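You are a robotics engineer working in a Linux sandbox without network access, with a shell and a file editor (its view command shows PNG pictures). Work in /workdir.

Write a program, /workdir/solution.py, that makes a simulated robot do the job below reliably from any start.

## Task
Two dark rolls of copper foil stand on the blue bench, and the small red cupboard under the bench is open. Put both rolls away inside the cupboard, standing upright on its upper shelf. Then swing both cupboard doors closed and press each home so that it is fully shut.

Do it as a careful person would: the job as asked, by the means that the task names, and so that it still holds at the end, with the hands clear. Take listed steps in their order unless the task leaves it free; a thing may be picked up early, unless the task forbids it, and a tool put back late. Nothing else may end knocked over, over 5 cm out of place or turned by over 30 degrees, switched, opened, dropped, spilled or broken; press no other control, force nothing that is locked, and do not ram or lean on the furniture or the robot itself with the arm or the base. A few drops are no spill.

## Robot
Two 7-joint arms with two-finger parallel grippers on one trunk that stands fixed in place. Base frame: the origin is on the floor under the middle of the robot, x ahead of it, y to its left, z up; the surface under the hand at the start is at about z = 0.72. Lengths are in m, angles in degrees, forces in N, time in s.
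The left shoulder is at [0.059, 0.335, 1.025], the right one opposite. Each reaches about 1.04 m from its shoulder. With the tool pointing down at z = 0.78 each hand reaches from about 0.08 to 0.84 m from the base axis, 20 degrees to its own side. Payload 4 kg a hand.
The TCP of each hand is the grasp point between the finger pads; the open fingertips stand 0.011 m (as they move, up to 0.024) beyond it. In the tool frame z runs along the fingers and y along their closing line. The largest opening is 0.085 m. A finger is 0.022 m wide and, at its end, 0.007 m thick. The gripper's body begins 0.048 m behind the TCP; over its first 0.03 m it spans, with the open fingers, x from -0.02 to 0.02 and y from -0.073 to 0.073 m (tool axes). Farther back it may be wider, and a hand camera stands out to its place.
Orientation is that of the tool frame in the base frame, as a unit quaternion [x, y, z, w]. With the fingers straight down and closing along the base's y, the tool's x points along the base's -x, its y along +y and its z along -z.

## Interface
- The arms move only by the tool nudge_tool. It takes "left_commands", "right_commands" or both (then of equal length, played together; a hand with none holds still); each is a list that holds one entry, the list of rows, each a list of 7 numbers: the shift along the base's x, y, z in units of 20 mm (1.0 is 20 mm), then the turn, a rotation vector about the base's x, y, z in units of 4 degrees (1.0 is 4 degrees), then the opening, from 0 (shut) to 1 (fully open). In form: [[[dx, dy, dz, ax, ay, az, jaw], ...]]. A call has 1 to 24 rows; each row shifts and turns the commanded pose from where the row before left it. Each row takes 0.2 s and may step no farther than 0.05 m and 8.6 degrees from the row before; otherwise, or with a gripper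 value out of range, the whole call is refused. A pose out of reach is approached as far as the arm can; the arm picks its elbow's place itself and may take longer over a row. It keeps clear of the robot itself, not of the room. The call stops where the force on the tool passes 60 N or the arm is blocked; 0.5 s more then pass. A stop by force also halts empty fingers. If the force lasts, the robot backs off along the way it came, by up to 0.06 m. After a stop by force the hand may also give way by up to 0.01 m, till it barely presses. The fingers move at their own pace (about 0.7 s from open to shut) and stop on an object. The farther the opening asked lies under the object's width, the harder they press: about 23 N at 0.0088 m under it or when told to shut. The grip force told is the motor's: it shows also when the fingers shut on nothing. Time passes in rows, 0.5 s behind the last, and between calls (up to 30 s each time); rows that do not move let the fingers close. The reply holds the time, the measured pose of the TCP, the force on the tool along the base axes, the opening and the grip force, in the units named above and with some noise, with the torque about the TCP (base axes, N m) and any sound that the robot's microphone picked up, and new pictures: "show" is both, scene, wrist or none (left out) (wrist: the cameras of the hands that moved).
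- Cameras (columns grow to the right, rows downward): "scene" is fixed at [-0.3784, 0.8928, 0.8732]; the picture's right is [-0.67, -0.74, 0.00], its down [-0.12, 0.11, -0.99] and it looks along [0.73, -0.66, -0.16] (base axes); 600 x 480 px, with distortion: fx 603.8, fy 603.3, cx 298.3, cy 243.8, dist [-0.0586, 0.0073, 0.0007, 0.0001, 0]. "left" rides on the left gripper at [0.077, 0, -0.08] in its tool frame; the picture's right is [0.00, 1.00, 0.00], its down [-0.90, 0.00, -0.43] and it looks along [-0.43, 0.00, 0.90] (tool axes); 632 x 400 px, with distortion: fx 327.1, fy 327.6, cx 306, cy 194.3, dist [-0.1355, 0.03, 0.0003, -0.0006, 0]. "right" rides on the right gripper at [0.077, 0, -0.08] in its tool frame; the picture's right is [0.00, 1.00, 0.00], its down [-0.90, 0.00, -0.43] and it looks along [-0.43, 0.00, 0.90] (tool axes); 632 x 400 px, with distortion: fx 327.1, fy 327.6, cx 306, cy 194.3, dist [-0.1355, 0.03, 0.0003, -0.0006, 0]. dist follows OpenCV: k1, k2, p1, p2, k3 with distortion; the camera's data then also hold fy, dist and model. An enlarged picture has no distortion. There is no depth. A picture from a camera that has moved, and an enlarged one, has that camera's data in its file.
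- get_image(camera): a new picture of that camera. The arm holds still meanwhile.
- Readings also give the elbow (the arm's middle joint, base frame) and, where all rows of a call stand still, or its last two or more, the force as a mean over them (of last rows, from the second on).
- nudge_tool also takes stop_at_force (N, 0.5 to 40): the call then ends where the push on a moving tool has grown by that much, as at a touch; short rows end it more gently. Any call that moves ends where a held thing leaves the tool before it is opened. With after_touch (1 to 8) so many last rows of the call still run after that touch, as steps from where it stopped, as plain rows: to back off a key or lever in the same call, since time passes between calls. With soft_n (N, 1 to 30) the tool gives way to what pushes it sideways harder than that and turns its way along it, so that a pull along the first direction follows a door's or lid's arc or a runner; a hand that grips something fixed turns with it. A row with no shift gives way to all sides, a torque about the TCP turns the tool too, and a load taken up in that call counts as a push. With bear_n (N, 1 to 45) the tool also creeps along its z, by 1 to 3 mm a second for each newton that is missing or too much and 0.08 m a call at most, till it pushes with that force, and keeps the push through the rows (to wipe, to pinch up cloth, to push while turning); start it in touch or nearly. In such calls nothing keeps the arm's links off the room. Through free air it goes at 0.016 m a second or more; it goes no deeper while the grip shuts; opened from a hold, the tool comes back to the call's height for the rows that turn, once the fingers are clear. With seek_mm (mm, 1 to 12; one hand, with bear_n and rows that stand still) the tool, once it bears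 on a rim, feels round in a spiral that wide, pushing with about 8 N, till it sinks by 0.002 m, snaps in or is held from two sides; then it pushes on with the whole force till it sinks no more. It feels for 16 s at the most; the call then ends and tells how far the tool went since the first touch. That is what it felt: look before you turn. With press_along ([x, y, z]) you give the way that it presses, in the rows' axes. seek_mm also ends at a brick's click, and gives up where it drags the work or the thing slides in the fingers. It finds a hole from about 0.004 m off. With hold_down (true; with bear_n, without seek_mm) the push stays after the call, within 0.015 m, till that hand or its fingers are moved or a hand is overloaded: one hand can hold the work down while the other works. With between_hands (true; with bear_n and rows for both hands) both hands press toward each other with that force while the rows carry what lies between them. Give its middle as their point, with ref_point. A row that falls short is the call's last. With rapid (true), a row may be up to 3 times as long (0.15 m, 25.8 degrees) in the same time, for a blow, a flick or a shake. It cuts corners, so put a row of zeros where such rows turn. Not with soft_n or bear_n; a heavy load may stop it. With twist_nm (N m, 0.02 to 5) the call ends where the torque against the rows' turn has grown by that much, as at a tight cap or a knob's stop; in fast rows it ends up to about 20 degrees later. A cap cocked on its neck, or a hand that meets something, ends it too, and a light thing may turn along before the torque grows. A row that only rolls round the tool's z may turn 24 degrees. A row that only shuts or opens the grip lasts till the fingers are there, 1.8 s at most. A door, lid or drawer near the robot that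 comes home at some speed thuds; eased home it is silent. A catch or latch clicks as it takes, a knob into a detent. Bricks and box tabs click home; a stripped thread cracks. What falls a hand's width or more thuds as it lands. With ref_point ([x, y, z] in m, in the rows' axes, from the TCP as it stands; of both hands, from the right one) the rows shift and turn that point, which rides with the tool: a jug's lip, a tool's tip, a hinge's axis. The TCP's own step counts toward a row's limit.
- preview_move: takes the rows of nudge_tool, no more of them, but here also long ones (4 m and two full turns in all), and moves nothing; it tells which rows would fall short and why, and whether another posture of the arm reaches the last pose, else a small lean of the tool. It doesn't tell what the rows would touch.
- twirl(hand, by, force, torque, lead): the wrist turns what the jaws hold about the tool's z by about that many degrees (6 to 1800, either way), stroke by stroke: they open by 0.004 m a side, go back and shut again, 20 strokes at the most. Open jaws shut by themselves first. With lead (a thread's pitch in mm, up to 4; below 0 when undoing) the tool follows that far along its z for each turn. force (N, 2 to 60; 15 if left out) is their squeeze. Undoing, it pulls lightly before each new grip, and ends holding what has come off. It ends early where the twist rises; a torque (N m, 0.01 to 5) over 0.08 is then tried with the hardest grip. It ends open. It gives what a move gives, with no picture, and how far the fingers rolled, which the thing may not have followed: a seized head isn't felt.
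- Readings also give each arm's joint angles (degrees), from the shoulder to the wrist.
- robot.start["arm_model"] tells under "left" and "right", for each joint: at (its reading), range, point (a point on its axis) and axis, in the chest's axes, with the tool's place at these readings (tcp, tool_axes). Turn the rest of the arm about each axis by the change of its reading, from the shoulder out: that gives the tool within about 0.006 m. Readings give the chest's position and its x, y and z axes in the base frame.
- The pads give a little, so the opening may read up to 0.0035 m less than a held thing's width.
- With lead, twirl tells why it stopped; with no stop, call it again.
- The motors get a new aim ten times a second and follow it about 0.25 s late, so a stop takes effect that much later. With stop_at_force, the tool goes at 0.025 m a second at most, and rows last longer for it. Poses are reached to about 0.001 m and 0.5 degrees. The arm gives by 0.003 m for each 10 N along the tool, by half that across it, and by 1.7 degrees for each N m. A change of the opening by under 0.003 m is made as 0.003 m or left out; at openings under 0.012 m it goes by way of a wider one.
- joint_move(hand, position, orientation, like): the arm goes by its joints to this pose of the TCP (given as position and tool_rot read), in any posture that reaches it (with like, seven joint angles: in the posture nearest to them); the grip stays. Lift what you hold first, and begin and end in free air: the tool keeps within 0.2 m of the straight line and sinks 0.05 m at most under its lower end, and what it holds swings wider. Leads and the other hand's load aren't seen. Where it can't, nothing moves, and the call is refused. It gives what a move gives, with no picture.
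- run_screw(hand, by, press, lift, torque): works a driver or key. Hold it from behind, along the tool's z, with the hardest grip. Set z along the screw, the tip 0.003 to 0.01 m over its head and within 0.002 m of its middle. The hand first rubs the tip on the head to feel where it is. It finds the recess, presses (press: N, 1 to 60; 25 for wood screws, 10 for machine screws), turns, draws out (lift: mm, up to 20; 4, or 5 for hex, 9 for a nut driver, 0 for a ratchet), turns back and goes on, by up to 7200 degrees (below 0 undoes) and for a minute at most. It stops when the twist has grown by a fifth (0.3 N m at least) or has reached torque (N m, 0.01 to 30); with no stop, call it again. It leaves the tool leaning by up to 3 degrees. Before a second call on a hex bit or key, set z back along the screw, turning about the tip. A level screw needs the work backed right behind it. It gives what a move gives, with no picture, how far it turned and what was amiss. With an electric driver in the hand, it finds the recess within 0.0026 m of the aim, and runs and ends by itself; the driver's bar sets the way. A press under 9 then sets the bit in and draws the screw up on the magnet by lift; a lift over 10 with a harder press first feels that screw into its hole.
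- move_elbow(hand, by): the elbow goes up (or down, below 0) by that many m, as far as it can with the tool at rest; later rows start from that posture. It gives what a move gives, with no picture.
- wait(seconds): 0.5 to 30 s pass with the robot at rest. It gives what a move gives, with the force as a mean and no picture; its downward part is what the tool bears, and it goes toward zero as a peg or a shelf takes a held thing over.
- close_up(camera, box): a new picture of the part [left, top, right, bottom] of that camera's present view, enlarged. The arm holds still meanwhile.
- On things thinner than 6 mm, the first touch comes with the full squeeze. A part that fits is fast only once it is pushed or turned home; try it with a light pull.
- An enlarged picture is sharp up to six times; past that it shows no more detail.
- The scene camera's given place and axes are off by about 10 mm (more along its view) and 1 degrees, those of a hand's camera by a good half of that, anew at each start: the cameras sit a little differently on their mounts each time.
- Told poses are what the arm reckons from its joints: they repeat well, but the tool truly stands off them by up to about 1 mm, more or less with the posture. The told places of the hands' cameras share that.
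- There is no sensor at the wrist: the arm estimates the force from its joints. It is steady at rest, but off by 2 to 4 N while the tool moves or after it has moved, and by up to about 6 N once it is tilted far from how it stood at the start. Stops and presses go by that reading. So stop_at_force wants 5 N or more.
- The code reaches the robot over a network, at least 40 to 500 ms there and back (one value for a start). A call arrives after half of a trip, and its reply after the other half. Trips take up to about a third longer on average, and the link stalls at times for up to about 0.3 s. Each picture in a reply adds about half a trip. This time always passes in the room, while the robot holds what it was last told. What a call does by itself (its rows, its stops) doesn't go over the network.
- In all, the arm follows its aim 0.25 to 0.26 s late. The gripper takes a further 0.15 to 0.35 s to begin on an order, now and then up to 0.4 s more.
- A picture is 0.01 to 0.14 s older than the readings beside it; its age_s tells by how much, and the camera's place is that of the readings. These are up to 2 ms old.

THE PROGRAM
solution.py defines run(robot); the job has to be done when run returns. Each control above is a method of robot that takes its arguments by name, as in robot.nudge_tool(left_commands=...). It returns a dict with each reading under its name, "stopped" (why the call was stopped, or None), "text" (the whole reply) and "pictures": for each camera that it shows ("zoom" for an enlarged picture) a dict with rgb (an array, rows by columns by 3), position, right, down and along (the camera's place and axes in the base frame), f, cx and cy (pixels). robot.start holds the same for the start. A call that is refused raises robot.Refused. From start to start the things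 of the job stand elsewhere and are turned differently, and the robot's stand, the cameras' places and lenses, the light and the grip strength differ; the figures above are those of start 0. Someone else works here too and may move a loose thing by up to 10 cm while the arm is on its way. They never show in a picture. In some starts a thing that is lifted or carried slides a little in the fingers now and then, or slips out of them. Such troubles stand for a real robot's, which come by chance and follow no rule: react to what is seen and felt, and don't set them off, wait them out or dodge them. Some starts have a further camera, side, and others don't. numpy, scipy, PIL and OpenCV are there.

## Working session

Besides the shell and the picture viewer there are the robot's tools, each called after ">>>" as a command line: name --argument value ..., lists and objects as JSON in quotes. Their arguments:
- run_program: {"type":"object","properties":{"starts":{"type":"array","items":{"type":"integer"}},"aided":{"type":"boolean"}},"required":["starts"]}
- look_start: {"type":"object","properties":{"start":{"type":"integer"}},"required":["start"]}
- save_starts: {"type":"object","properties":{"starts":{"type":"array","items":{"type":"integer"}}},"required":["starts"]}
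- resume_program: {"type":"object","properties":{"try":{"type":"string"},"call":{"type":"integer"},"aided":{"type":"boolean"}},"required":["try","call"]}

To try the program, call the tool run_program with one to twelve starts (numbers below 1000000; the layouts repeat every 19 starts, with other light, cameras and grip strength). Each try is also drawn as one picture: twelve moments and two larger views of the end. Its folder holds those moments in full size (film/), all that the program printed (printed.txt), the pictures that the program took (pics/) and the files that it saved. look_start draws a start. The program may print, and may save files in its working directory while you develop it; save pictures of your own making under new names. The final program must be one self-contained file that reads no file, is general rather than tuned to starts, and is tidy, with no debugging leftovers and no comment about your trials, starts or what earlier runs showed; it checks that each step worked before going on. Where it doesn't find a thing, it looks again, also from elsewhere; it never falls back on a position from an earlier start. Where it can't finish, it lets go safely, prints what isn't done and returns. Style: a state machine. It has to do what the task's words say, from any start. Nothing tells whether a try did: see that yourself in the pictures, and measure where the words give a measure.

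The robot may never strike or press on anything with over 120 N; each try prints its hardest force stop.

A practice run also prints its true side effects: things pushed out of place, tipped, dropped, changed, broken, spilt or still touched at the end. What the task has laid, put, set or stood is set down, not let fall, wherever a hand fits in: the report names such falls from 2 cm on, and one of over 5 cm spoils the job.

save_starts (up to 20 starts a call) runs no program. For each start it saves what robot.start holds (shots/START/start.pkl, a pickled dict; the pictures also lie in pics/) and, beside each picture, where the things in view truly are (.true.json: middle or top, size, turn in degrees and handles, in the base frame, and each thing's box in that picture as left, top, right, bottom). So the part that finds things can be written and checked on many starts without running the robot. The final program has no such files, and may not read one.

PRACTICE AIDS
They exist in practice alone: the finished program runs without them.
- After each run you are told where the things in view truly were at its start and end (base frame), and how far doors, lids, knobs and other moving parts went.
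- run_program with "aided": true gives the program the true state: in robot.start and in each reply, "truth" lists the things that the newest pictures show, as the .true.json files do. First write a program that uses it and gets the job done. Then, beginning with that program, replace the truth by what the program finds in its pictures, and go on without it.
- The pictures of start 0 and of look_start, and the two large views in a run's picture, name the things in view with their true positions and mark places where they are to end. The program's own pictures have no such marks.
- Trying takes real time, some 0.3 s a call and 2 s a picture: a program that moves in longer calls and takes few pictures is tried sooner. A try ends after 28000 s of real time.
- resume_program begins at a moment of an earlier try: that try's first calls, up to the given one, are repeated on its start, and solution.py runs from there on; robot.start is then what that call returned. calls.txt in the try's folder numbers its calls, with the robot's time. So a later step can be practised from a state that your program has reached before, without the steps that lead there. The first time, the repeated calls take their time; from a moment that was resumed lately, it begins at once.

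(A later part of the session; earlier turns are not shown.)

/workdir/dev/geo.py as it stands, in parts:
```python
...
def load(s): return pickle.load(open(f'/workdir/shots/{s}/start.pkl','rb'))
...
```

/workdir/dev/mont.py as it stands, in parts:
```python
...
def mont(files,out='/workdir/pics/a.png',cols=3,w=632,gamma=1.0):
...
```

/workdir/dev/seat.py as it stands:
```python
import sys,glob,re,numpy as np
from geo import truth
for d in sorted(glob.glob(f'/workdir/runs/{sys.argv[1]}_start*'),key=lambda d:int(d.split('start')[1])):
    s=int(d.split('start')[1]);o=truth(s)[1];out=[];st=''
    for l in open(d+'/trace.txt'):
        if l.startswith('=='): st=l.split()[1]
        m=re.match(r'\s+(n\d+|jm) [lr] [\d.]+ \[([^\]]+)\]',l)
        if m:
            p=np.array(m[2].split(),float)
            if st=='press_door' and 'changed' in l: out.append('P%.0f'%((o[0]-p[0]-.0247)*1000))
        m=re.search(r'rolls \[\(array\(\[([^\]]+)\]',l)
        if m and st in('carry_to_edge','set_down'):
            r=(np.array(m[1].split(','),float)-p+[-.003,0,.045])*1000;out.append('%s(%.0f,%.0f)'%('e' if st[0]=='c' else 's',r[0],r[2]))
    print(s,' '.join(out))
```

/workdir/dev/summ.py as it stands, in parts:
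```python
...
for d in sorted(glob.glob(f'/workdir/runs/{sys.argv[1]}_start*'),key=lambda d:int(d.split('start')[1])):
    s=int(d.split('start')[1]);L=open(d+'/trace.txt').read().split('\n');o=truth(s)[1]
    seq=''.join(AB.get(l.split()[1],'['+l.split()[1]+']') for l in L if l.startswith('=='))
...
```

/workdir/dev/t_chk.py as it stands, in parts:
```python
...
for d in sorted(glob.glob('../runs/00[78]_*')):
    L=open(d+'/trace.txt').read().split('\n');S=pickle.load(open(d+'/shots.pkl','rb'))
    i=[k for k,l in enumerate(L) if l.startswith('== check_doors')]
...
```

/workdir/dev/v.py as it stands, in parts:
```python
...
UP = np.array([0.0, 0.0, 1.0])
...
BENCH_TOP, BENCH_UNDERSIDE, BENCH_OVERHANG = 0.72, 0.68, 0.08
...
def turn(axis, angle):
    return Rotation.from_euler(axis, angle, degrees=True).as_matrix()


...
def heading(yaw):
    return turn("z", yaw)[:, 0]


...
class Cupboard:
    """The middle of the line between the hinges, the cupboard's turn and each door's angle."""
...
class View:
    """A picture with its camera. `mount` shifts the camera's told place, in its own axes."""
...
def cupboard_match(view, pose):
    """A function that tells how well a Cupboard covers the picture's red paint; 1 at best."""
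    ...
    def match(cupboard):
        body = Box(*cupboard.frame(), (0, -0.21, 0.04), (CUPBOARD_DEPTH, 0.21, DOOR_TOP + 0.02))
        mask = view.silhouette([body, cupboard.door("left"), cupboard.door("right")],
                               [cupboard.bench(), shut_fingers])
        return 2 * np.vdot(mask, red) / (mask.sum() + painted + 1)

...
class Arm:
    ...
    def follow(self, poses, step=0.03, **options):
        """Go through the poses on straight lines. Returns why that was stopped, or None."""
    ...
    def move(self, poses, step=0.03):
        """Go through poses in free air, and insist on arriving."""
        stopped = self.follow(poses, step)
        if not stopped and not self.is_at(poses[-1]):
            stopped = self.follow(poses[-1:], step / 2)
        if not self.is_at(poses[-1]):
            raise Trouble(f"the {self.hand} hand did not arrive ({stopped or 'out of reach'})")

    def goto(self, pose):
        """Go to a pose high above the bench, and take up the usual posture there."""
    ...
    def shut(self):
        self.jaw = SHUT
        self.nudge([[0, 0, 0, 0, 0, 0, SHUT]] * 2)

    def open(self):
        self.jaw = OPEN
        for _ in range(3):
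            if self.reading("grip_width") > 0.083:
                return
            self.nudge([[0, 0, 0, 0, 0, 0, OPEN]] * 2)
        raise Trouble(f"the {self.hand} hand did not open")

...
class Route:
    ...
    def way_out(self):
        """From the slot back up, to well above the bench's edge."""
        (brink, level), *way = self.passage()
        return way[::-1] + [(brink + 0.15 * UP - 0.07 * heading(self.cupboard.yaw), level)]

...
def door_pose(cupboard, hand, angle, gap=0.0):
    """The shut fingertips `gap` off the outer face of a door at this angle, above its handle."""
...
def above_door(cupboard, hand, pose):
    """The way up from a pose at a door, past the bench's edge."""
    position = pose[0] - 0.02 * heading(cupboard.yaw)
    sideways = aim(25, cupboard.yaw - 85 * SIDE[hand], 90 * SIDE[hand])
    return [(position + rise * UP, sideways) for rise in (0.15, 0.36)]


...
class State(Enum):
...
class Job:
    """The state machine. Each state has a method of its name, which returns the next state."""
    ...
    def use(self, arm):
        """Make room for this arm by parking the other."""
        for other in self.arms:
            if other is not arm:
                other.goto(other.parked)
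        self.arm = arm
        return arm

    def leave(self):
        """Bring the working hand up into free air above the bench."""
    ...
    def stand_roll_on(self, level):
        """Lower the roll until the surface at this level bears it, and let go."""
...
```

```bash
cd /workdir && cat dev/p4_job.py
```

```text
# ----------------------------------------------------------------- the job

class State(Enum):
    CALIBRATE = auto()
    FIND_CUPBOARD = auto()
    FIND_ROLLS = auto()
    APPROACH = auto()
    GRIP = auto()
    CARRY_TO_EDGE = auto()
    PUT_BACK = auto()
    CARRY_INSIDE = auto()
    SET_DOWN = auto()
    CHECK_SHELF = auto()
    MOVE_FARTHER_IN = auto()
    WITHDRAW = auto()
    SWING_DOOR = auto()
    PRESS_DOOR = auto()
    CHECK_DOOR = auto()
    GIVE_UP = auto()
    FINISH = auto()


class Job:
    """The state machine. Each state has a method of its name, which returns the next state."""

    MOST_VISITS = 14

    def __init__(self, robot):
        self.robot = robot
        self.arms = [Arm(robot, hand) for hand in SIDE]
        self.arm = self.arms[0]      # the arm at work
        self.way_out = []            # its way up from under the bench, while it is there
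        self.cupboard = None
        self.route = None
        self.waiting = []            # rolls on the bench
        self.stowed = []             # rolls seen upright on the shelf
        self.open_doors = list(SIDE)

    def run(self):
        state, visits = State.CALIBRATE, Counter()
        while state is not None:
            visits[state] += 1
            try:
                if visits[state] > self.MOST_VISITS:
                    raise Trouble("too many attempts")
                state = getattr(self, state.name.lower())()
            except (Trouble, self.robot.Refused) as trouble:
                print(f"{state.name}: {trouble}")
                state = None if state in (State.GIVE_UP, State.FINISH) else State.GIVE_UP
        self.report()

    # States: looking around.

    def calibrate(self):
        """Raise the hands, and find how each camera sits from the fingers in its pictures."""
        for arm in self.arms:
            position, rotation = arm.pose()
            arm.move([(np.r_[position[:2], max(position[2], 1.03)], rotation)])
            arm.open()
        for arm in self.arms:
            shots = [arm.shot()]
            for pose in (arm.parked, arm.ready):
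                arm.goto(pose)
                shots.append(arm.shot())
                mount, score = find_mount(shots)
                if score > 0.3:
                    arm.mount = mount
                    break
        return State.FIND_CUPBOARD

    def find_cupboard(self):
        """Look down into the gap before the bench with each hand in turn."""
        for x, y in ((0.42, 0.0), (0.45, 0.13), (0.45, -0.13), (0.52, 0.0)):
            matches = []
            for arm in self.arms:
                lookout = np.array([x, y - 0.03 * arm.side, 0.91]), aim(48, -18 * arm.side)
                matches.append(self.look_at_cupboard(arm, lookout))
            cupboard = find_cupboard(lambda guess: sum(match(guess) for match in matches))
            if min(match(cupboard) for match in matches) > 0.75:
                self.cupboard = cupboard
                return State.FIND_ROLLS
        raise Trouble("the cupboard was not found")

    def find_rolls(self):
        """Look over the bench, from further places until all rolls are seen, and plan a route."""
        missing = ROLL_COUNT - len(self.stowed)
        shifts = ((0, 0), (-0.05, 0.12), (0.08, 0.05), (-0.05, -0.06))
        arms = sorted(self.arms, key=lambda arm: arm is not self.arm)
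        self.waiting = []
        for (ahead, outward), arm in itertools.product(shifts, arms):
            position, rotation = arm.ready
            arm.goto((position + (ahead, outward * arm.side, 0), rotation))
            arm.open()
            self.waiting = merge(self.waiting, self.rolls_on_bench(arm))
            if len(self.waiting) >= missing:
                break
        if not self.waiting:
            raise Trouble("no further roll stands on the bench")
        self.route = choose_route(self.arms, self.cupboard, self.waiting, self.stowed)
        return State.APPROACH

    # States: one roll.

    def approach(self):
        """Come down around the roll, looking on the way whether the rolls still stand there."""
        route, arm = self.route, self.use(self.route.arm)
        arm.goto(route.approach()[0])
        if not self.route_still_holds():
            return State.WITHDRAW
        arm.move(route.approach()[1:])
        if not self.route_still_holds():
            return State.WITHDRAW
        stopped = arm.follow([route.approach()[1], route.grasp()], 0.005, stop_at_force=GUARD_FORCE)
        return State.WITHDRAW if stopped else State.GRIP

    def grip(self):
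        return State.CARRY_TO_EDGE if self.take_hold() else State.WITHDRAW

    def carry_to_edge(self):
        """Carry the roll low over the bench, and go on only if it still sits well in the hand."""
        arm, seated = self.arm, self.route.grasp()[0] - self.route.place
        position, rotation = arm.pose()
        stopped = arm.follow([(position + BENCH_LIFT * UP, rotation), self.route.passage()[0]])
        place = None if stopped else self.roll_in_hand()
        if place is None or norm(arm.pose()[0] - place - seated) > 0.008:
            return State.PUT_BACK
        return State.CARRY_INSIDE

    def put_back(self):
        """Stand a badly held roll on the bench, to take it afresh."""
        if self.arm.holds_roll():
            self.stand_roll_on(BENCH_TOP)
        return State.WITHDRAW

    def carry_inside(self):
        arm, passage = self.arm, self.route.passage()
        self.way_out = self.route.way_out()
        stopped = arm.follow(passage[1:], 0.0495)
        if not arm.holds_roll():
            print("The roll slipped out of the hand.")
            return State.CHECK_SHELF
        if stopped and self.cupboard.local(arm.pose()[0])[0] < SHELF_SETBACK + 0.01:
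            raise Trouble(f"the way into the cupboard is blocked ({stopped})")
        return State.SET_DOWN

    def set_down(self):
        self.stand_roll_on(SHELF_TOP)
        return State.CHECK_SHELF

    def check_shelf(self):
        """Look from the cupboard's mouth whether one more roll stands upright on the shelf."""
        arm, passage = self.arm, self.route.passage()
        if self.cupboard.local(arm.pose()[0])[0] < -0.02:
            arm.move(rest_of(passage[:-1], arm.pose()))
        shelf = self.cupboard.places((SHELF_SETBACK, 0.3), 0.17, SHELF_TOP, 0.0025)
        for pose in (passage[-2], passage[-3]):
            arm.move([pose], 0.02)
            arm.open()
            new = merge(self.stowed, find_rolls(arm.look(), shelf))[len(self.stowed):]
            if new:
                self.route.place = nearest(new, passage[-1][0], np.inf)
                if self.cupboard.local(self.route.place)[0] < SHELF_SETBACK + ROLL_RADIUS + 0.01:
                    return State.MOVE_FARTHER_IN
                self.stowed.append(self.route.place)
                break
        return State.WITHDRAW

    def move_farther_in(self):
        """Take up a roll that stands at the shelf's edge and bring it to its slot."""
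        route = self.route
        route.pick_yaw = self.cupboard.yaw + route.stow_yaw
        way = [route.grasp(back=0.07, up=0.02), route.grasp()]
        if self.arm.chain.margin(way, obstacles(self.cupboard, self.stowed)) < LEAST_CLEARANCE:
            raise Trouble("a roll at the shelf's edge cannot be reached")
        self.arm.move(way, 0.015)
        if not self.take_hold():
            self.arm.move(way[:1], 0.015)
            return State.CHECK_SHELF
        self.arm.follow([route.grasp(up=BENCH_LIFT), route.passage()[-1]], 0.015)
        return State.SET_DOWN if self.arm.holds_roll() else State.CHECK_SHELF

    def withdraw(self):
        self.leave()
        return State.FIND_ROLLS if len(self.stowed) < ROLL_COUNT else State.SWING_DOOR

    # States: the doors.

    def swing_door(self):
        """Reach down outside a door with the hand of its side and push it along its arc."""
        hand, cupboard = self.open_doors[0], self.cupboard
        arm = self.use(next(arm for arm in self.arms if arm.hand == hand))
        angle = max(getattr(cupboard, hand), 60)
        outside = door_pose(cupboard, hand, angle, 0.035)
        entry = above_door(cupboard, hand, outside)
        arc = [door_pose(cupboard, hand, at) for at in np.linspace(angle, 5, 12)]
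        arm.shut()
        arm.goto(entry[-1])
        self.way_out = arc[::-1] + [outside] + entry
        arm.move([entry[0], outside], 0.02)
        arm.move(arc, 0.01)
        return State.PRESS_DOOR

    def press_door(self):
        """Press the door home: it must push back, level with the cupboard's front."""
        arm, cupboard = self.arm, self.cupboard
        back = [door_pose(cupboard, arm.hand, angle, 0.01) for angle in (5, 30, 65)]
        self.way_out = back + above_door(cupboard, arm.hand, back[-1])
        for _ in range(3):
            pressed = arm.follow([door_pose(cupboard, arm.hand, 0, -0.02)], 0.002,
                                 stop_at_force=PRESS_FORCE)
            proud = (door_pose(cupboard, arm.hand, 0)[0] - arm.pose()[0]) @ heading(cupboard.yaw)
            arm.move(back[:1], 0.015)
            if pressed and proud < 0.012:
                self.leave()
                return State.CHECK_DOOR
        raise Trouble(f"the {arm.hand} door does not go home")

    def check_door(self):
        """See, from the hinge's side, that the door stays shut with the hand off it."""
        arm, cupboard = self.arm, self.cupboard
        lookout = cupboard.point(-0.2, 0.24 * arm.side, 0.93), aim(45, cupboard.yaw - 85 * arm.side)
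        match = self.look_at_cupboard(arm, lookout)
        shut, *ajar = [replace(cupboard, **{arm.hand: angle}) for angle in (0, *range(10, 106, 5))]
        self.cupboard = max(ajar, key=match)
        if match(self.cupboard) < match(shut) + 0.01:
            self.cupboard = shut
            self.open_doors.remove(arm.hand)
        return State.SWING_DOOR if self.open_doors else State.FINISH

    # States: the end.

    def give_up(self):
        """Stand a held roll on the shelf if it is over it, else on the bench, and come away."""
        arm = self.arm
        if arm.holds_roll():
            depth, _, height = self.cupboard.local(arm.pose()[0])
            over_shelf = depth > SHELF_SETBACK + 0.01 and height < BENCH_UNDERSIDE
            if self.way_out and not over_shelf:
                arm.move(rest_of(self.route.passage()[::-1], arm.pose()))
                self.way_out = []
            self.stand_roll_on(SHELF_TOP if over_shelf else BENCH_TOP)
        self.leave()
        return State.FINISH

    def finish(self):
        self.use(self.arm).goto(self.arm.parked)
        return None

    def report(self):
        undone = [f"the {hand} door is not shut" for hand in self.open_doors]
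        if len(self.stowed) < ROLL_COUNT:
            undone.insert(0, f"only {len(self.stowed)} of {ROLL_COUNT} rolls stand on the shelf")
        print("Not done: " + "; ".join(undone) if undone else "Both rolls stowed, both doors shut.")

    # Steps that several states share.

    def use(self, arm):
        """Make room for this arm by parking the other."""
        for other in self.arms:
            if other is not arm:
                other.goto(other.parked)
        self.arm = arm
        return arm

    def leave(self):
        """Bring the working hand up into free air above the bench."""
        arm = self.arm
        if self.way_out:
            arm.move(rest_of(self.way_out, arm.pose()))
            self.way_out = []
        position, rotation = arm.pose()
        if position[2] < BENCH_TOP + 0.18:
            arm.move([(np.r_[position[:2], BENCH_TOP + 0.2], rotation)], 0.02)

    def look_at_cupboard(self, arm, pose):
        self.use(arm).goto(pose)
        arm.shut()
        return cupboard_match(arm.look(), arm.pose())

    def rolls_on_bench(self, arm):
        bench = self.cupboard.places((-BENCH_OVERHANG, 0.35), 0.6, BENCH_TOP, 0.003)
        return find_rolls(arm.look(), bench)

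    def route_still_holds(self):
        """Look again: is the roll about where the route expects it, and the way still free?"""
        seen = self.rolls_on_bench(self.arm)
        place = nearest(seen, self.route.place, 0.025)
        if place is None:
            return False
        self.route.place = place
        others = [roll for roll in merge(seen, self.waiting) if roll is not place]
        return self.route.margin(others + self.stowed) > 0

    def roll_in_hand(self):
        """The place of the roll between the fingers, or None."""
        expected = self.arm.pose()[0] - GRIP_HEIGHT * UP
        shifts = grid(span(0.024, 0.0015), span(0.012, 0.0015), np.arange(-0.044, 0.015, 0.004))
        return nearest(find_rolls(self.arm.look(), expected + shifts), expected, 0.05)

    def take_hold(self):
        """Centre the open fingers on the roll between them and shut them. Tells if that worked."""
        arm, route, place = self.arm, self.route, self.roll_in_hand()
        if place is None:
            return False
        route.place = np.r_[place[:2], route.place[2]]
        if norm(route.grasp()[0] - arm.pose()[0]) > 0.002:
            arm.move([route.grasp()], 0.005)
        arm.shut()
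        if abs(arm.reading("grip_width") - 2 * ROLL_RADIUS) < 0.006:
            return True
        arm.open()
        return False

    def stand_roll_on(self, level):
        """Lower the roll until the surface at this level bears it, and let go."""
        arm = self.arm
        position, rotation = arm.pose()
        lowest = np.r_[position[:2], level + GRIP_HEIGHT - 0.012], rotation
        for _ in range(3):
            arm.follow([lowest], 0.0025, stop_at_force=TOUCH_FORCE)
            if not arm.holds_roll():
                return
            place = self.roll_in_hand()
            foot = arm.pose()[0][2] - GRIP_HEIGHT if place is None else place[2]
            if foot < level + 0.004:
                break
        arm.open()


def run(robot):
    Job(robot).run()
```

```bash
cd /workdir && ls runs | tail -15 && ls runs/009* | head -40 && python3 dev/seat.py 009 && cat dev/trace.py && cat dev/mont.py && cat dev/build.sh
```

```text
008_start17
008_start2
008_start4
008_start5
008_start6
008_start7
008_start9
009_start20
009_start22
009_start27
009_start28
009_start29
009_start34
009_start35
009_start37
runs/009_start20:
calls.txt
film
film.png
pics
printed.txt
shots.pkl
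solution.py
trace.txt

runs/009_start22:
calls.txt
film
film.png
pics
printed.txt
shots.pkl
solution.py
trace.txt

runs/009_start27:
calls.txt
film
film.png
pics
printed.txt
shots.pkl
solution.py
trace.txt

runs/009_start28:
calls.txt
film
film.png
pics
printed.txt
shots.pkl
solution.py
trace.txt

20 e(-0,1) s(-1,-3) e(0,-1) s(-1,-2) P1 P1
22 e(0,-15) e(1,1) s(1,-0) e(-0,-0) s(-1,-1) P1 P0
27 e(0,-1) s(-0,-1) e(1,-0) s(1,-0) P1 P1
28 e(-1,-1) s(-0,-4) e(1,-0) s(0,-0) P2 P1
29 e(1,-1) s(0,-1) e(9,-16) e(-0,-0) s(-1,-1) P1 P1
34 e(0,-2) s(0,-2) e(1,-2) s(0,-2) P1 P1
35 e(1,-1) s(1,-2) e(1,-0) s(2,-0) P1 P1
37 e(0,-1) s(-0,-1) e(2,-1) s(0,-7) P1 P0


def _install_trace():
    import pickle
    np.set_printoptions(precision=4, suppress=True, linewidth=220)
    lines, shots = [], []
    def say(*a):
        lines.append(" ".join(str(x) for x in a))
    def wrap_state(name):
        f = getattr(Job, name)
        def g(self):
            say("==", name, self.arm.hand, self.arm.reply["clock"])
            r = f(self)
            if name == "calibrate": say("  mounts", [a.mount for a in self.arms])
            if name in ("find_cupboard", "check_door"): say("  ", np.array(list(vars(self.cupboard).values())))
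            if name == "find_rolls":
                t = self.route; say("  waiting", self.waiting, "route", t.arm.hand, t.place, round(t.pick_yaw), t.lane, t.slot, t.stow_yaw)
            if name == "check_shelf": say("  stowed", self.stowed)
            return r
        setattr(Job, name, g)
    for s in State: wrap_state(s.name.lower())
    nudge, shot, fr, goto = Arm.nudge, Arm.shot, find_rolls, Arm.goto
    def show(self, what):
        say("    ", what, self.hand[0], self.reply["clock"], self.reading("position"), self.reading("joint angles").round(), "F", self.reading("force"), "w", self.reading("grip_width"), self.reading("finger_force"), (self.reply["stopped"] or "")[:75], self.reply.get("heard", ""))
    def n2(self, rows, **o):
        r = nudge(self, rows, **o); show(self, f"n{len(rows)}"); return r
    def g2(self, pose):
        before = self.reply
        try: goto(self, pose)
        finally:
            if self.reply is not before: show(self, "jm")
    def s2(self):
        r = shot(self); shots.append((len(lines), self.hand, self.mount, *r)); say("     shot", len(shots) - 1); return r
    def f2(view, places):
        r = fr(view, places); say("     rolls", [(p, round(float(view.edge_fit(p + ROLL_EDGES, 1.0)), 2)) for p in r]); return r
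    Arm.nudge, Arm.shot, Arm.goto = n2, s2, g2
    globals()["find_rolls"] = f2
    plain = globals()["run"]
    def run2(robot):
        try: plain(robot)
        finally:
            open("trace.txt", "w").write("\n".join(lines) + "\n"); pickle.dump(shots, open("shots.pkl", "wb"))
    globals()["run"] = run2


_install_trace()
import sys,glob
from PIL import Image,ImageDraw
import numpy as np
def mont(files,out='/workdir/pics/a.png',cols=3,w=632,gamma=1.0):
    ims=[]
    for f in files:
        im=Image.open(f).convert('RGB') if isinstance(f,str) else (Image.fromarray(f) if isinstance(f,np.ndarray) else f)
        if gamma!=1: im=Image.fromarray((255*(np.array(im)/255.)**gamma).astype(np.uint8))
        im=im.resize((w,int(im.size[1]*w/im.size[0])),Image.LANCZOS)
        if isinstance(f,str): ImageDraw.Draw(im).text((3,3),'/'.join(f.split('/')[-3::2]),fill=(255,255,0))
        ims.append(im)
    h=max(i.size[1] for i in ims);n=len(ims)
    o=Image.new('RGB',(w*min(cols,n),h*((n+cols-1)//cols)))
    for i,m in enumerate(ims):o.paste(m,(i%cols*w,i//cols*h))
    o.save(out)
if __name__=='__main__':
    mont(sys.argv[4:],cols=int(sys.argv[1]),w=int(sys.argv[2]),gamma=float(sys.argv[3]))
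cd /workdir/dev
cat p0_head.py p1_view.py p2_roll.py p3_arm.py p4_job.py > v.py
if [ "$1" = final ]; then cp v.py ../solution.py; else cat v.py trace.py > ../solution.py; fi
```

```bash
cd /workdir && ls runs/009_start20/pics | tail -8; ls runs/009_start20/film; cat > dev/shelf.py <<'E'
import sys,glob
sys.path.insert(0,'/workdir/dev')
from mont import mont
k=int(sys.argv[2]) if len(sys.argv)>2 else -3
fs=[sorted(glob.glob(d+'/pics/*.png'))[k] for d in sorted(glob.glob('/workdir/runs/'+sys.argv[1]+'*'))]
mont(fs,cols=4,w=420,gamma=0.6)
E
python3 dev/shelf.py 009
```

```text
074_left.json
074_left.png
077_left.json
077_left.png
095_left.json
095_left.png
112_right.json
112_right.png
00_0s.png
01_23s.png
02_46s.png
03_60s.png
04_77s.png
05_90s.png
06_112s.png
07_127s.png
08_160s.png
09_182s.png
10_221s.png
11_242s.png
```

View /workdir/pics/a.png

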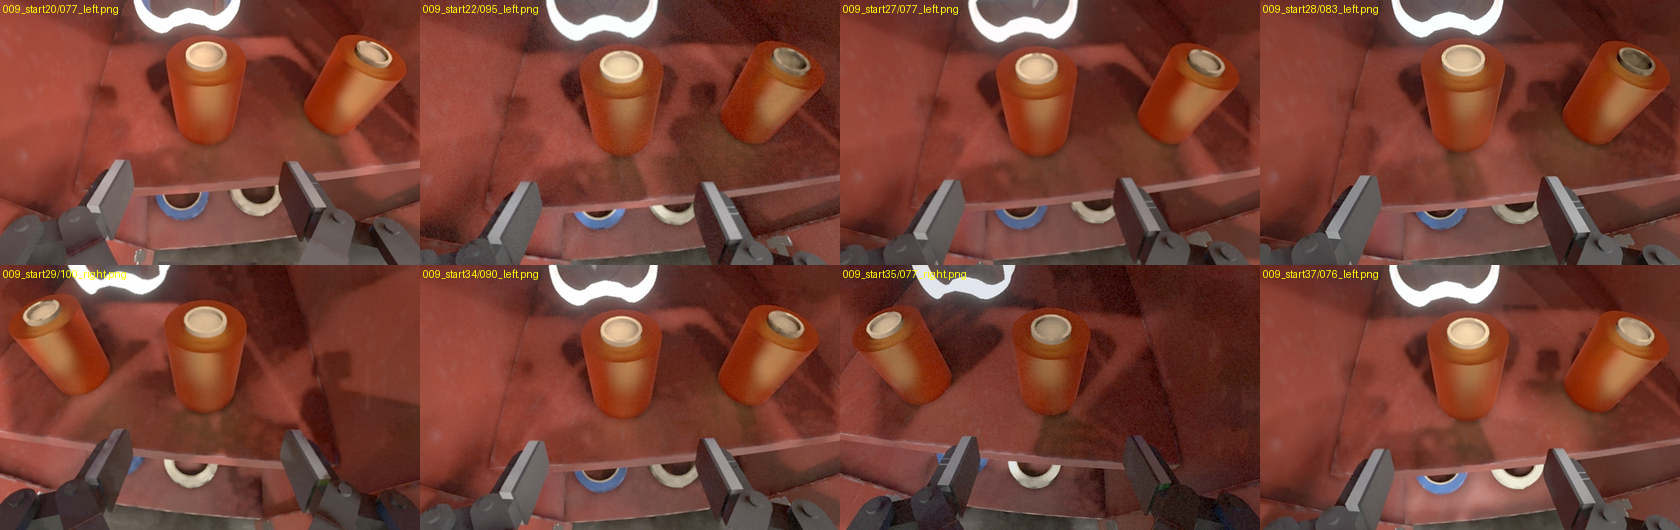

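```bash
cd /workdir && cat > dev/t_chk2.py <<'E'
import sys,glob,pickle,re
sys.path.insert(0,'/workdir/dev')
from v import *
for d in sorted(glob.glob('/workdir/runs/'+sys.argv[1]+'*')):
    L=open(d+'/trace.txt').read().split('\n')
    c=[l for l in L if re.match(r'^   \[',l)][0]
    cup=Cupboard(*map(float,c.strip(' []').split()))
    shots=pickle.load(open(d+'/shots.pkl','rb'))
    for (n,hand,mount,pic,pose,op) in shots[-2:]:
        m=cupboard_match(View(pic,mount),pose)
        print(d[-8:],hand,[round(float(m(replace(cup,**{hand:a}))),3) for a in (0,3,6,10,15,20,30,60,100)])
        cup=replace(cup,**{hand:0})
E
python3 dev/t_chk2.py 009; python3 - <<'E'
import sys,glob
sys.path.insert(0,'/workdir/dev')
from mont import mont
fs=[f for d in sorted(glob.glob('/workdir/runs/009*'))[:4] for f in sorted(glob.glob(d+'/pics/*.png'))[-2:]]
mont(fs,cols=4,w=420,gamma=0.6)
E
```

```text
_start20 left [0.931, 0.932, 0.932, 0.929, 0.924, 0.917, 0.901, 0.874, 0.917]
_start20 right [0.924, 0.922, 0.914, 0.901, 0.883, 0.862, 0.813, 0.728, 0.865]
_start22 left [0.952, 0.952, 0.952, 0.948, 0.942, 0.935, 0.917, 0.887, 0.945]
_start22 right [0.943, 0.942, 0.936, 0.925, 0.909, 0.89, 0.847, 0.788, 0.907]
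_start27 left [0.942, 0.941, 0.939, 0.934, 0.928, 0.92, 0.902, 0.875, 0.933]
_start27 right [0.918, 0.921, 0.925, 0.921, 0.91, 0.899, 0.878, 0.833, 0.909]
_start28 left [0.939, 0.938, 0.935, 0.93, 0.924, 0.916, 0.899, 0.874, 0.93]
_start28 right [0.876, 0.878, 0.884, 0.882, 0.875, 0.867, 0.851, 0.8, 0.878]
_start29 left [0.929, 0.928, 0.925, 0.92, 0.913, 0.905, 0.885, 0.853, 0.915]
_start29 right [0.934, 0.935, 0.931, 0.921, 0.906, 0.889, 0.86, 0.814, 0.915]
_start34 left [0.949, 0.95, 0.949, 0.946, 0.94, 0.933, 0.916, 0.886, 0.939]
_start34 right [0.946, 0.944, 0.936, 0.925, 0.907, 0.888, 0.841, 0.77, 0.904]
_start35 left [0.949, 0.948, 0.945, 0.941, 0.934, 0.926, 0.91, 0.886, 0.938]
_start35 right [0.927, 0.93, 0.93, 0.922, 0.909, 0.896, 0.872, 0.824, 0.919]
_start37 left [0.955, 0.955, 0.953, 0.948, 0.942, 0.934, 0.913, 0.872, 0.937]
_start37 right [0.931, 0.929, 0.921, 0.909, 0.892, 0.872, 0.825, 0.748, 0.876]
```

View /workdir/pics/a.png

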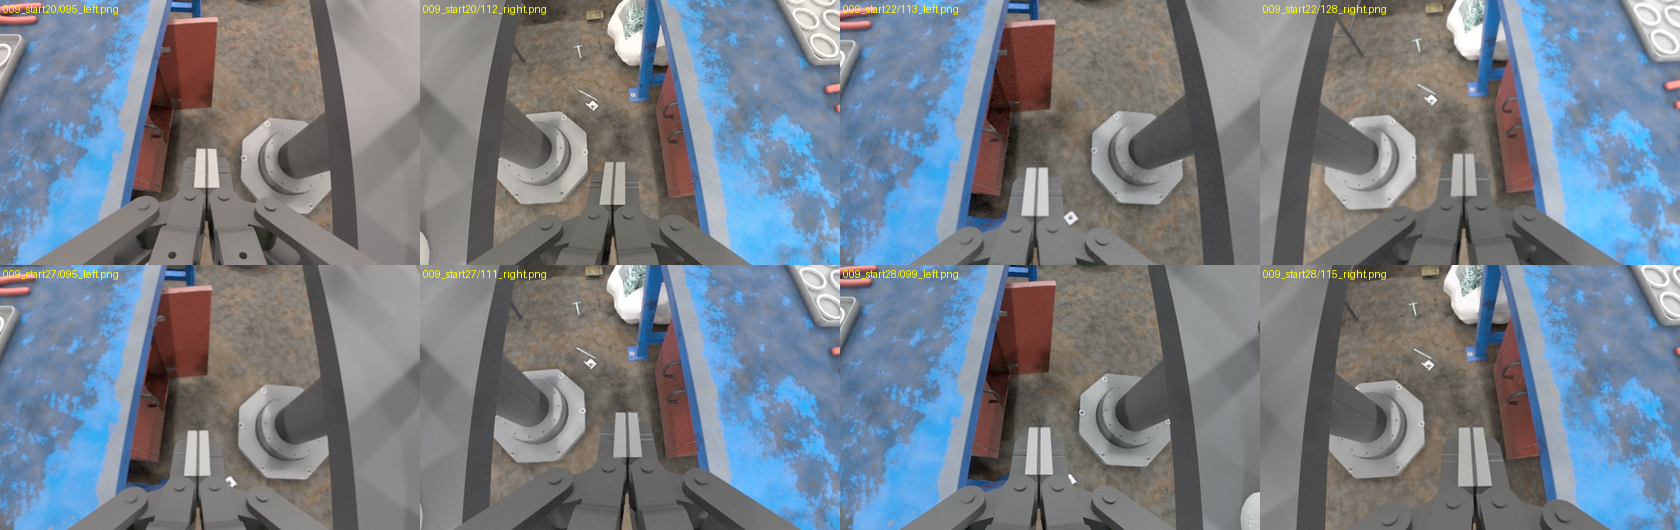

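```bash
cd /workdir && grep -n -A40 "== swing_door" runs/009_start28/trace.txt | cut -c1-230 | head -50; cat runs/009_start28/calls.txt | tail -22 | cut -c1-200
```

```text
112:== swing_door left 150.8
113-     n2 l 152.9 [0.4767 0.0083 0.9303] [ 58.  33.  -7. 128. -70. -55.  23.] F [ 1.   0.  -1.1] w 0.0 35.1  
114-     jm l 163.7 [0.4145 0.306  0.9358] [-38.  40.  -0. 112. 130. -82.  66.] F [-0.9 -1.3  0.3] w 0.0 35.3  
115-     n19 l 168.1 [0.4345 0.3058 0.5757] [-43.  88.  -5. 102. 107. -52. 100.] F [-1.  -0.7  0.4] w 0.0 35.3  
116-     n24 l 173.4 [0.4604 0.1254 0.5606] [-34. 110. -25. 116.  50. -59. 150.] F [-0.8 -0.7 -0.4] w 0.0 35.9  
117-     n13 l 176.6 [0.5446 0.0749 0.5503] [-14. 111. -31. 106.  33. -76. 141.] F [-0.8 -1.4  0.1] w 0.0 34.9  click
118-== press_door left 176.6
119-     n17 l 179.4 [0.5538 0.0742 0.55  ] [-14. 111. -31. 105.  32. -75. 139.] F [-2.3  0.7  0.2] w 0.0 35.1 stopped in row 11 (left hand): the force on the tool changed by as much as  
120-     n2 l 180.3 [0.5353 0.0773 0.5512] [-14. 112. -30. 108.  33. -78. 141.] F [ 0.4 -1.7  0.1] w 0.0 35.5  
121-     n20 l 185.0 [0.4064 0.189  0.9275] [-22.  38.   2. 125. 115. -72.  73.] F [-1.2 -0.7 -1. ] w 0.0 35.1  
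122-== check_door left 185.0
123-     jm l 191.2 [0.3838 0.2692 0.9301] [-26.  24.   2. 122. 133. -65. -35.] F [-0.6 -0.9 -0.4] w 0.0 35.1  
124-     n2 l 192.2 [0.3838 0.2692 0.9301] [-26.  24.   2. 122. 133. -65. -35.] F [-0.5 -1.  -0.3] w 0.0 35.6  
125-     shot 24
126-   [ 0.5823  0.0276 -0.3563  0.     99.7589]
127:== swing_door left 192.2
128-     jm l 198.5 [0.4602 0.5796 1.0506] [-26.  -1.   8. 135.  19. -10. -16.] F [ 1.  -0.9 -1.1] w 0.0 35.5  
129-     n2 r 200.5 [ 0.4598 -0.58    1.0501] [-25.  -1.   9. 135.  24.  -9. -21.] F [-0.9  1.6  0.2] w 0.0 26.6  
130-     jm r 206.2 [ 0.4122 -0.2512  0.9364] [-33.  38.  -2. 119. 124. -76.  68.] F [-0.5 -0.2 -1.4] w 0.0 26.8  
131-     n19 r 210.6 [ 0.4321 -0.2513  0.576 ] [-38.  90.  -6. 108.  95. -50. 110.] F [-0.9 -0.6 -1.1] w 0.0 27.3  
132-     n24 r 216.0 [ 0.4594 -0.0697  0.5605] [-19. 110. -25. 116.  42. -70. 146.] F [-1.6  0.1 -2.4] w 0.0 26.5  
133-     n13 r 219.1 [ 0.5437 -0.0189  0.5499] [ -5. 112. -35. 103.  26. -78. 140.] F [-0.3  1.  -0.9] w 0.0 27.1  click
134-== press_door right 219.1
135-     n17 r 221.9 [ 0.5545 -0.0186  0.5501] [ -5. 112. -35. 102.  25. -78. 140.] F [-2.   0.1 -0.4] w 0.0 26.5 stopped in row 11 (right hand): the force on the tool changed by as much as 
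136-     n2 r 222.9 [ 0.5351 -0.0208  0.5514] [ -4. 112. -34. 104.  25. -81. 141.] F [-0.1  0.6 -1.4] w 0.0 26.5  
137-     n20 r 227.4 [ 0.404  -0.1325  0.928 ] [-18.  37.  -5. 128. 107. -65.  73.] F [-0.8  0.5 -1.7] w 0.0 26.7  
138-== check_door right 227.4
139-     jm r 233.7 [ 0.3807 -0.211   0.93  ] [-17.  21.   1. 127. 126. -59. -36.] F [-1.2  0.6 -1.4] w 0.0 26.4  
140-     n2 r 234.7 [ 0.3806 -0.2109  0.9299] [-17.  21.   1. 127. 126. -59. -36.] F [-1.2  0.6 -1.4] w 0.0 26.9  
141-     shot 25
142-   [ 0.5823  0.0276 -0.3563  0.      0.    ]
143-== finish right 234.7
144-     jm r 240.7 [ 0.46   -0.5802  1.0501] [-26.  -1.   9. 135.  24. -10. -20.] F [-0.4  2.1 -0.2] w 0.0 26.3  
68 168.1 s nudge_tool
69 173.4 s nudge_tool
70 176.6 s nudge_tool
71 179.4 s nudge_tool
72 180.3 s nudge_tool
73 185.0 s nudge_tool
74 191.2 s joint_move
75 192.2 s nudge_tool
76 192.2 s get_image
77 198.5 s joint_move
78 200.5 s nudge_tool
79 206.2 s joint_move
80 210.6 s nudge_tool
81 216.0 s nudge_tool
82 219.1 s nudge_tool
83 221.9 s nudge_tool
84 222.9 s nudge_tool
85 227.4 s nudge_tool
86 233.7 s joint_move
87 234.7 s nudge_tool
88 234.7 s get_image
89 240.7 s joint_move
```

```bash
cd /workdir && python3 - <<'E'
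import sys,glob,pickle
sys.path.insert(0,'/workdir/dev')
from mont import mont
fs=[]
for d in sorted(glob.glob('/workdir/runs/009*')):
    fs.append(sorted(glob.glob(d+'/pics/*.png'))[9])
mont(fs,cols=4,w=420,gamma=0.8)
E
ls runs/009_start20/pics | head -24
```

```text
000_left.json
000_left.png
000_right.json
000_right.png
000_scene.json
000_scene.png
003_left.json
003_left.png
006_left.json
006_left.png
007_right.json
007_right.png
010_right.json
010_right.png
014_left.json
014_left.png
020_right.json
020_right.png
024_right.json
024_right.png
028_left.json
028_left.png
032_right.json
032_right.png
```

View /workdir/pics/a.png

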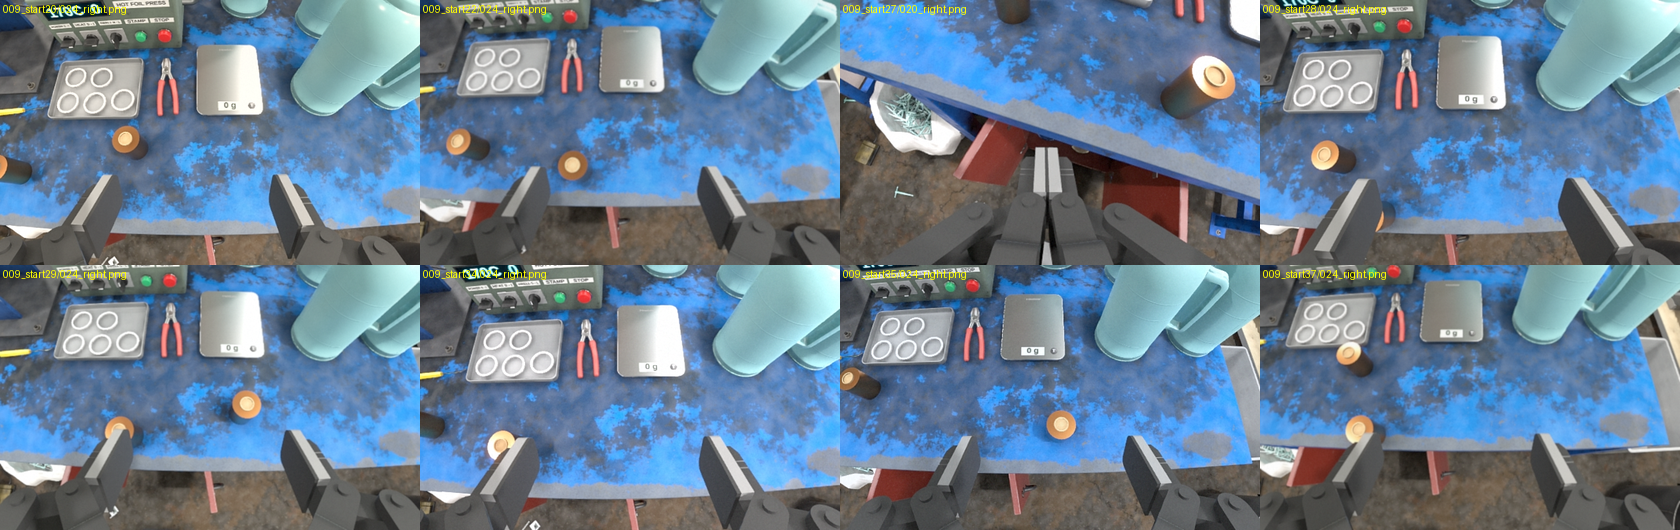

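```bash
cd /workdir && python3 - <<'E'
p='dev/p4_job.py'
s=open(p).read()
old=s[s.index("        shut, *ajar = [replace"):s.index("        return State.SWING_DOOR if self.open_doors")]
new='''        shut, *ajar = [replace(cupboard, **{arm.hand: angle}) for angle in (0, *range(10, 101, 5))]
        self.cupboard = max(ajar, key=match)
        if match(self.cupboard) < match(shut) + 0.012:
            self.cupboard = shut
            self.open_doors.remove(arm.hand)
        else:
            self.open_doors.reverse()
'''
s=s.replace(old,new)
s=s.replace('''        """See, from the hinge's side, that the door stays shut with the hand off it."""''','''        """See that the door stays shut with the hand off it; else it gets another turn."""''')
open(p,'w').write(s)
E
cat > dev/h1.py <<'E'


# fault injection: first roll left at the shelf's edge, second passage with an empty hand, doors left ajar once
_count = Counter()
_carry, _swing = Job.carry_inside, Job.swing_door
def carry_inside(self):
    _count["c"] += 1
    arm, passage = self.arm, self.route.passage()
    if _count["c"] == 1:
        self.way_out = self.route.way_out()
        p, r = passage[-1]
        arm.follow(passage[1:-1] + [(p - 0.042 * heading(self.cupboard.yaw), r)], 0.0495)
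        return State.SET_DOWN
    if _count["c"] == 2:
        self.stand_roll_on(BENCH_TOP)
        p, r = arm.pose()
        arm.move([(p - 0.075 * heading(self.cupboard.yaw + self.route.stow_yaw) + 0.02 * UP, r), passage[1]], 0.01)
        arm.shut()
    return _carry(self)
def swing_door(self):
    hand, cupboard = self.open_doors[0], self.cupboard
    _count[hand] += 1
    if _count[hand] > 1:
        return _swing(self)
    arm = self.use(next(arm for arm in self.arms if arm.hand == hand))
    angle = max(getattr(cupboard, hand), 60)
    outside = door_pose(cupboard, hand, angle, 0.035)
    entry = above_door(cupboard, hand, outside)
    arc = [door_pose(cupboard, hand, at) for at in np.linspace(angle, 22, 12)]
    arm.shut()
    arm.goto(entry[-1])
    arm.move([entry[0], outside], 0.02)
    arm.move(arc, 0.004)
    back = [door_pose(cupboard, arm.hand, angle, 0.01) for angle in (22, 30, 65)]
    self.way_out = back + above_door(cupboard, arm.hand, back[-1])
    self.leave()
    return State.CHECK_DOOR
Job.carry_inside, Job.swing_door = carry_inside, swing_door
E
sh dev/build.sh; cat dev/v.py dev/h1.py dev/trace.py > solution.py
```

```text
(no output)
```

>>> run_program --starts '[20,35]' --aided true

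```text
start 20: the program ran to its end; ended at 387 s after 144 calls; force stops 0; side effects: none; picture: runs/010_start20/film.png
truly, at the start (base frame, m): roll of copper foil middle [0.63, 0.249, 0.762], turned 121.0 degrees; top red cupboard shelf top [0.812, -0.03, 0.352], turned -90.0 degrees; roll of copper foil middle [0.699, -0.057, 0.762], turned -172.0 degrees; left red cupboard door middle [0.483, 0.172, 0.341], turned to 100.0 degrees (shut 0.0, open 105.0); right red cupboard door middle [0.483, -0.232, 0.341], turned to 100.0 degrees (shut 0.0, open 105.0); masking tape middle [0.66, 0.119, 0.652], turned -77.0 degrees; gasket pick middle [0.807, 0.298, 0.728], turned -86.0 degrees; gasket ring middle [0.825, 0.15, 0.728]; gasket ring middle [0.822, 0.07, 0.727]; masking tape middle [0.66, -0.048, 0.652], turned -78.0 degrees; gasket tray middle [0.865, 0.07, 0.731], turned -90.0 degrees; bench scale tare button middle [0.804, -0.345, 0.739], slid to -0.0 (shut 0.0, open 0.002); gasket ring middle [0.905, 0.144, 0.728]; white rag middle [0.795, 0.512, 0.724], its own corners [[0.808, 0.594, 0.728], [0.852, 0.449, 0.722], [0.768, 0.44, 0.724], [0.733, 0.562, 0.723]], 91% lying open
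truly, at the end (base frame, m): left red cupboard door middle [0.589, 0.067, 0.341], turned to -0.0 degrees (shut 0.0, open 105.0); right red cupboard door middle [0.589, -0.127, 0.341], turned to -0.0 degrees (shut 0.0, open 105.0); trimmed flask shell middle [0.662, 0.806, 0.903], turned 60.0 degrees; untrimmed flask shell middle [0.852, -0.563, 0.903], turned -110.0 degrees
truly, parts that move: left red cupboard door turns from 0 (shut) to 105 (open) degrees: 100 at the start, -0 to 100 on the way, -0 at the end; right red cupboard door turns from 0 (shut) to 105 (open) degrees: 100 at the start, 0 to 100 on the way, -0 at the end; bench scale tare button slides from 0 (shut) to 2 (open) mm: -0 at the start, -0 to -0 on the way, -0 at the end; stamp button of the foil press slides from 0 (shut) to 6 (open) mm: -0 at the start, -0 to -0 on the way, -0 at the end; dwell switch of the foil press turns from 0 (shut) to 90 (open) degrees: 0 at the start, 0 to 0 on the way, 0 at the end; power switch of the foil press turns from 0 (shut) to 90 (open) degrees: 90 at the start, 90 to 90 on the way, 90 at the end
The roll slipped out of the hand.
Both rolls stowed, both doors shut.

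start 35: the program ran to its end; ended at 372 s after 140 calls; force stops 0; side effects: none; picture: runs/010_start35/film.png
truly, at the start (base frame, m): roll of copper foil middle [0.756, 0.257, 0.762], turned 55.0 degrees; roll of copper foil middle [0.649, -0.253, 0.762], turned 103.0 degrees; left red cupboard door middle [0.533, 0.272, 0.341], turned to 100.0 degrees (shut 0.0, open 105.0); right red cupboard door middle [0.533, -0.132, 0.341], turned to 100.0 degrees (shut 0.0, open 105.0); gasket pick middle [0.857, 0.398, 0.728], turned -86.0 degrees; bench scale tare button middle [0.854, -0.245, 0.739], slid to -0.0 (shut 0.0, open 0.002); gasket ring middle [0.875, 0.25, 0.728]
truly, at the end (base frame, m): left red cupboard door middle [0.639, 0.167, 0.341], turned to -0.0 degrees (shut 0.0, open 105.0); right red cupboard door middle [0.639, -0.027, 0.341], turned to -0.0 degrees (shut 0.0, open 105.0); trimmed flask shell middle [0.712, 0.906, 0.903], turned 60.0 degrees
truly, parts that move: left red cupboard door turns from 0 (shut) to 105 (open) degrees: 100 at the start, -0 to 100 on the way, -0 at the end; right red cupboard door turns from 0 (shut) to 105 (open) degrees: 100 at the start, 0 to 100 on the way, -0 at the end; bench scale tare button slides from 0 (shut) to 2 (open) mm: -0 at the start, -0 to -0 on the way, -0 at the end; power switch of the foil press turns from 0 (shut) to 90 (open) degrees: 90 at the start, 90 to 90 on the way, 90 at the end; heat switch of the foil press turns from 0 (shut) to 90 (open) degrees: 90 at the start, 90 to 90 on the way, 90 at the end; dwell switch of the foil press turns from 0 (shut) to 90 (open) degrees: 0 at the start, 0 to 0 on the way, 0 at the end; stamp button of the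 foil press slides from 0 (shut) to 6 (open) mm: -0 at the start, -0 to -0 on the way, -0 at the end; stop button of the foil press slides from 0 (shut) to 6 (open) mm: -0 at the start, -0 to -0 on the way, -0 at the end
The roll slipped out of the hand.
Both rolls stowed, both doors shut.
```

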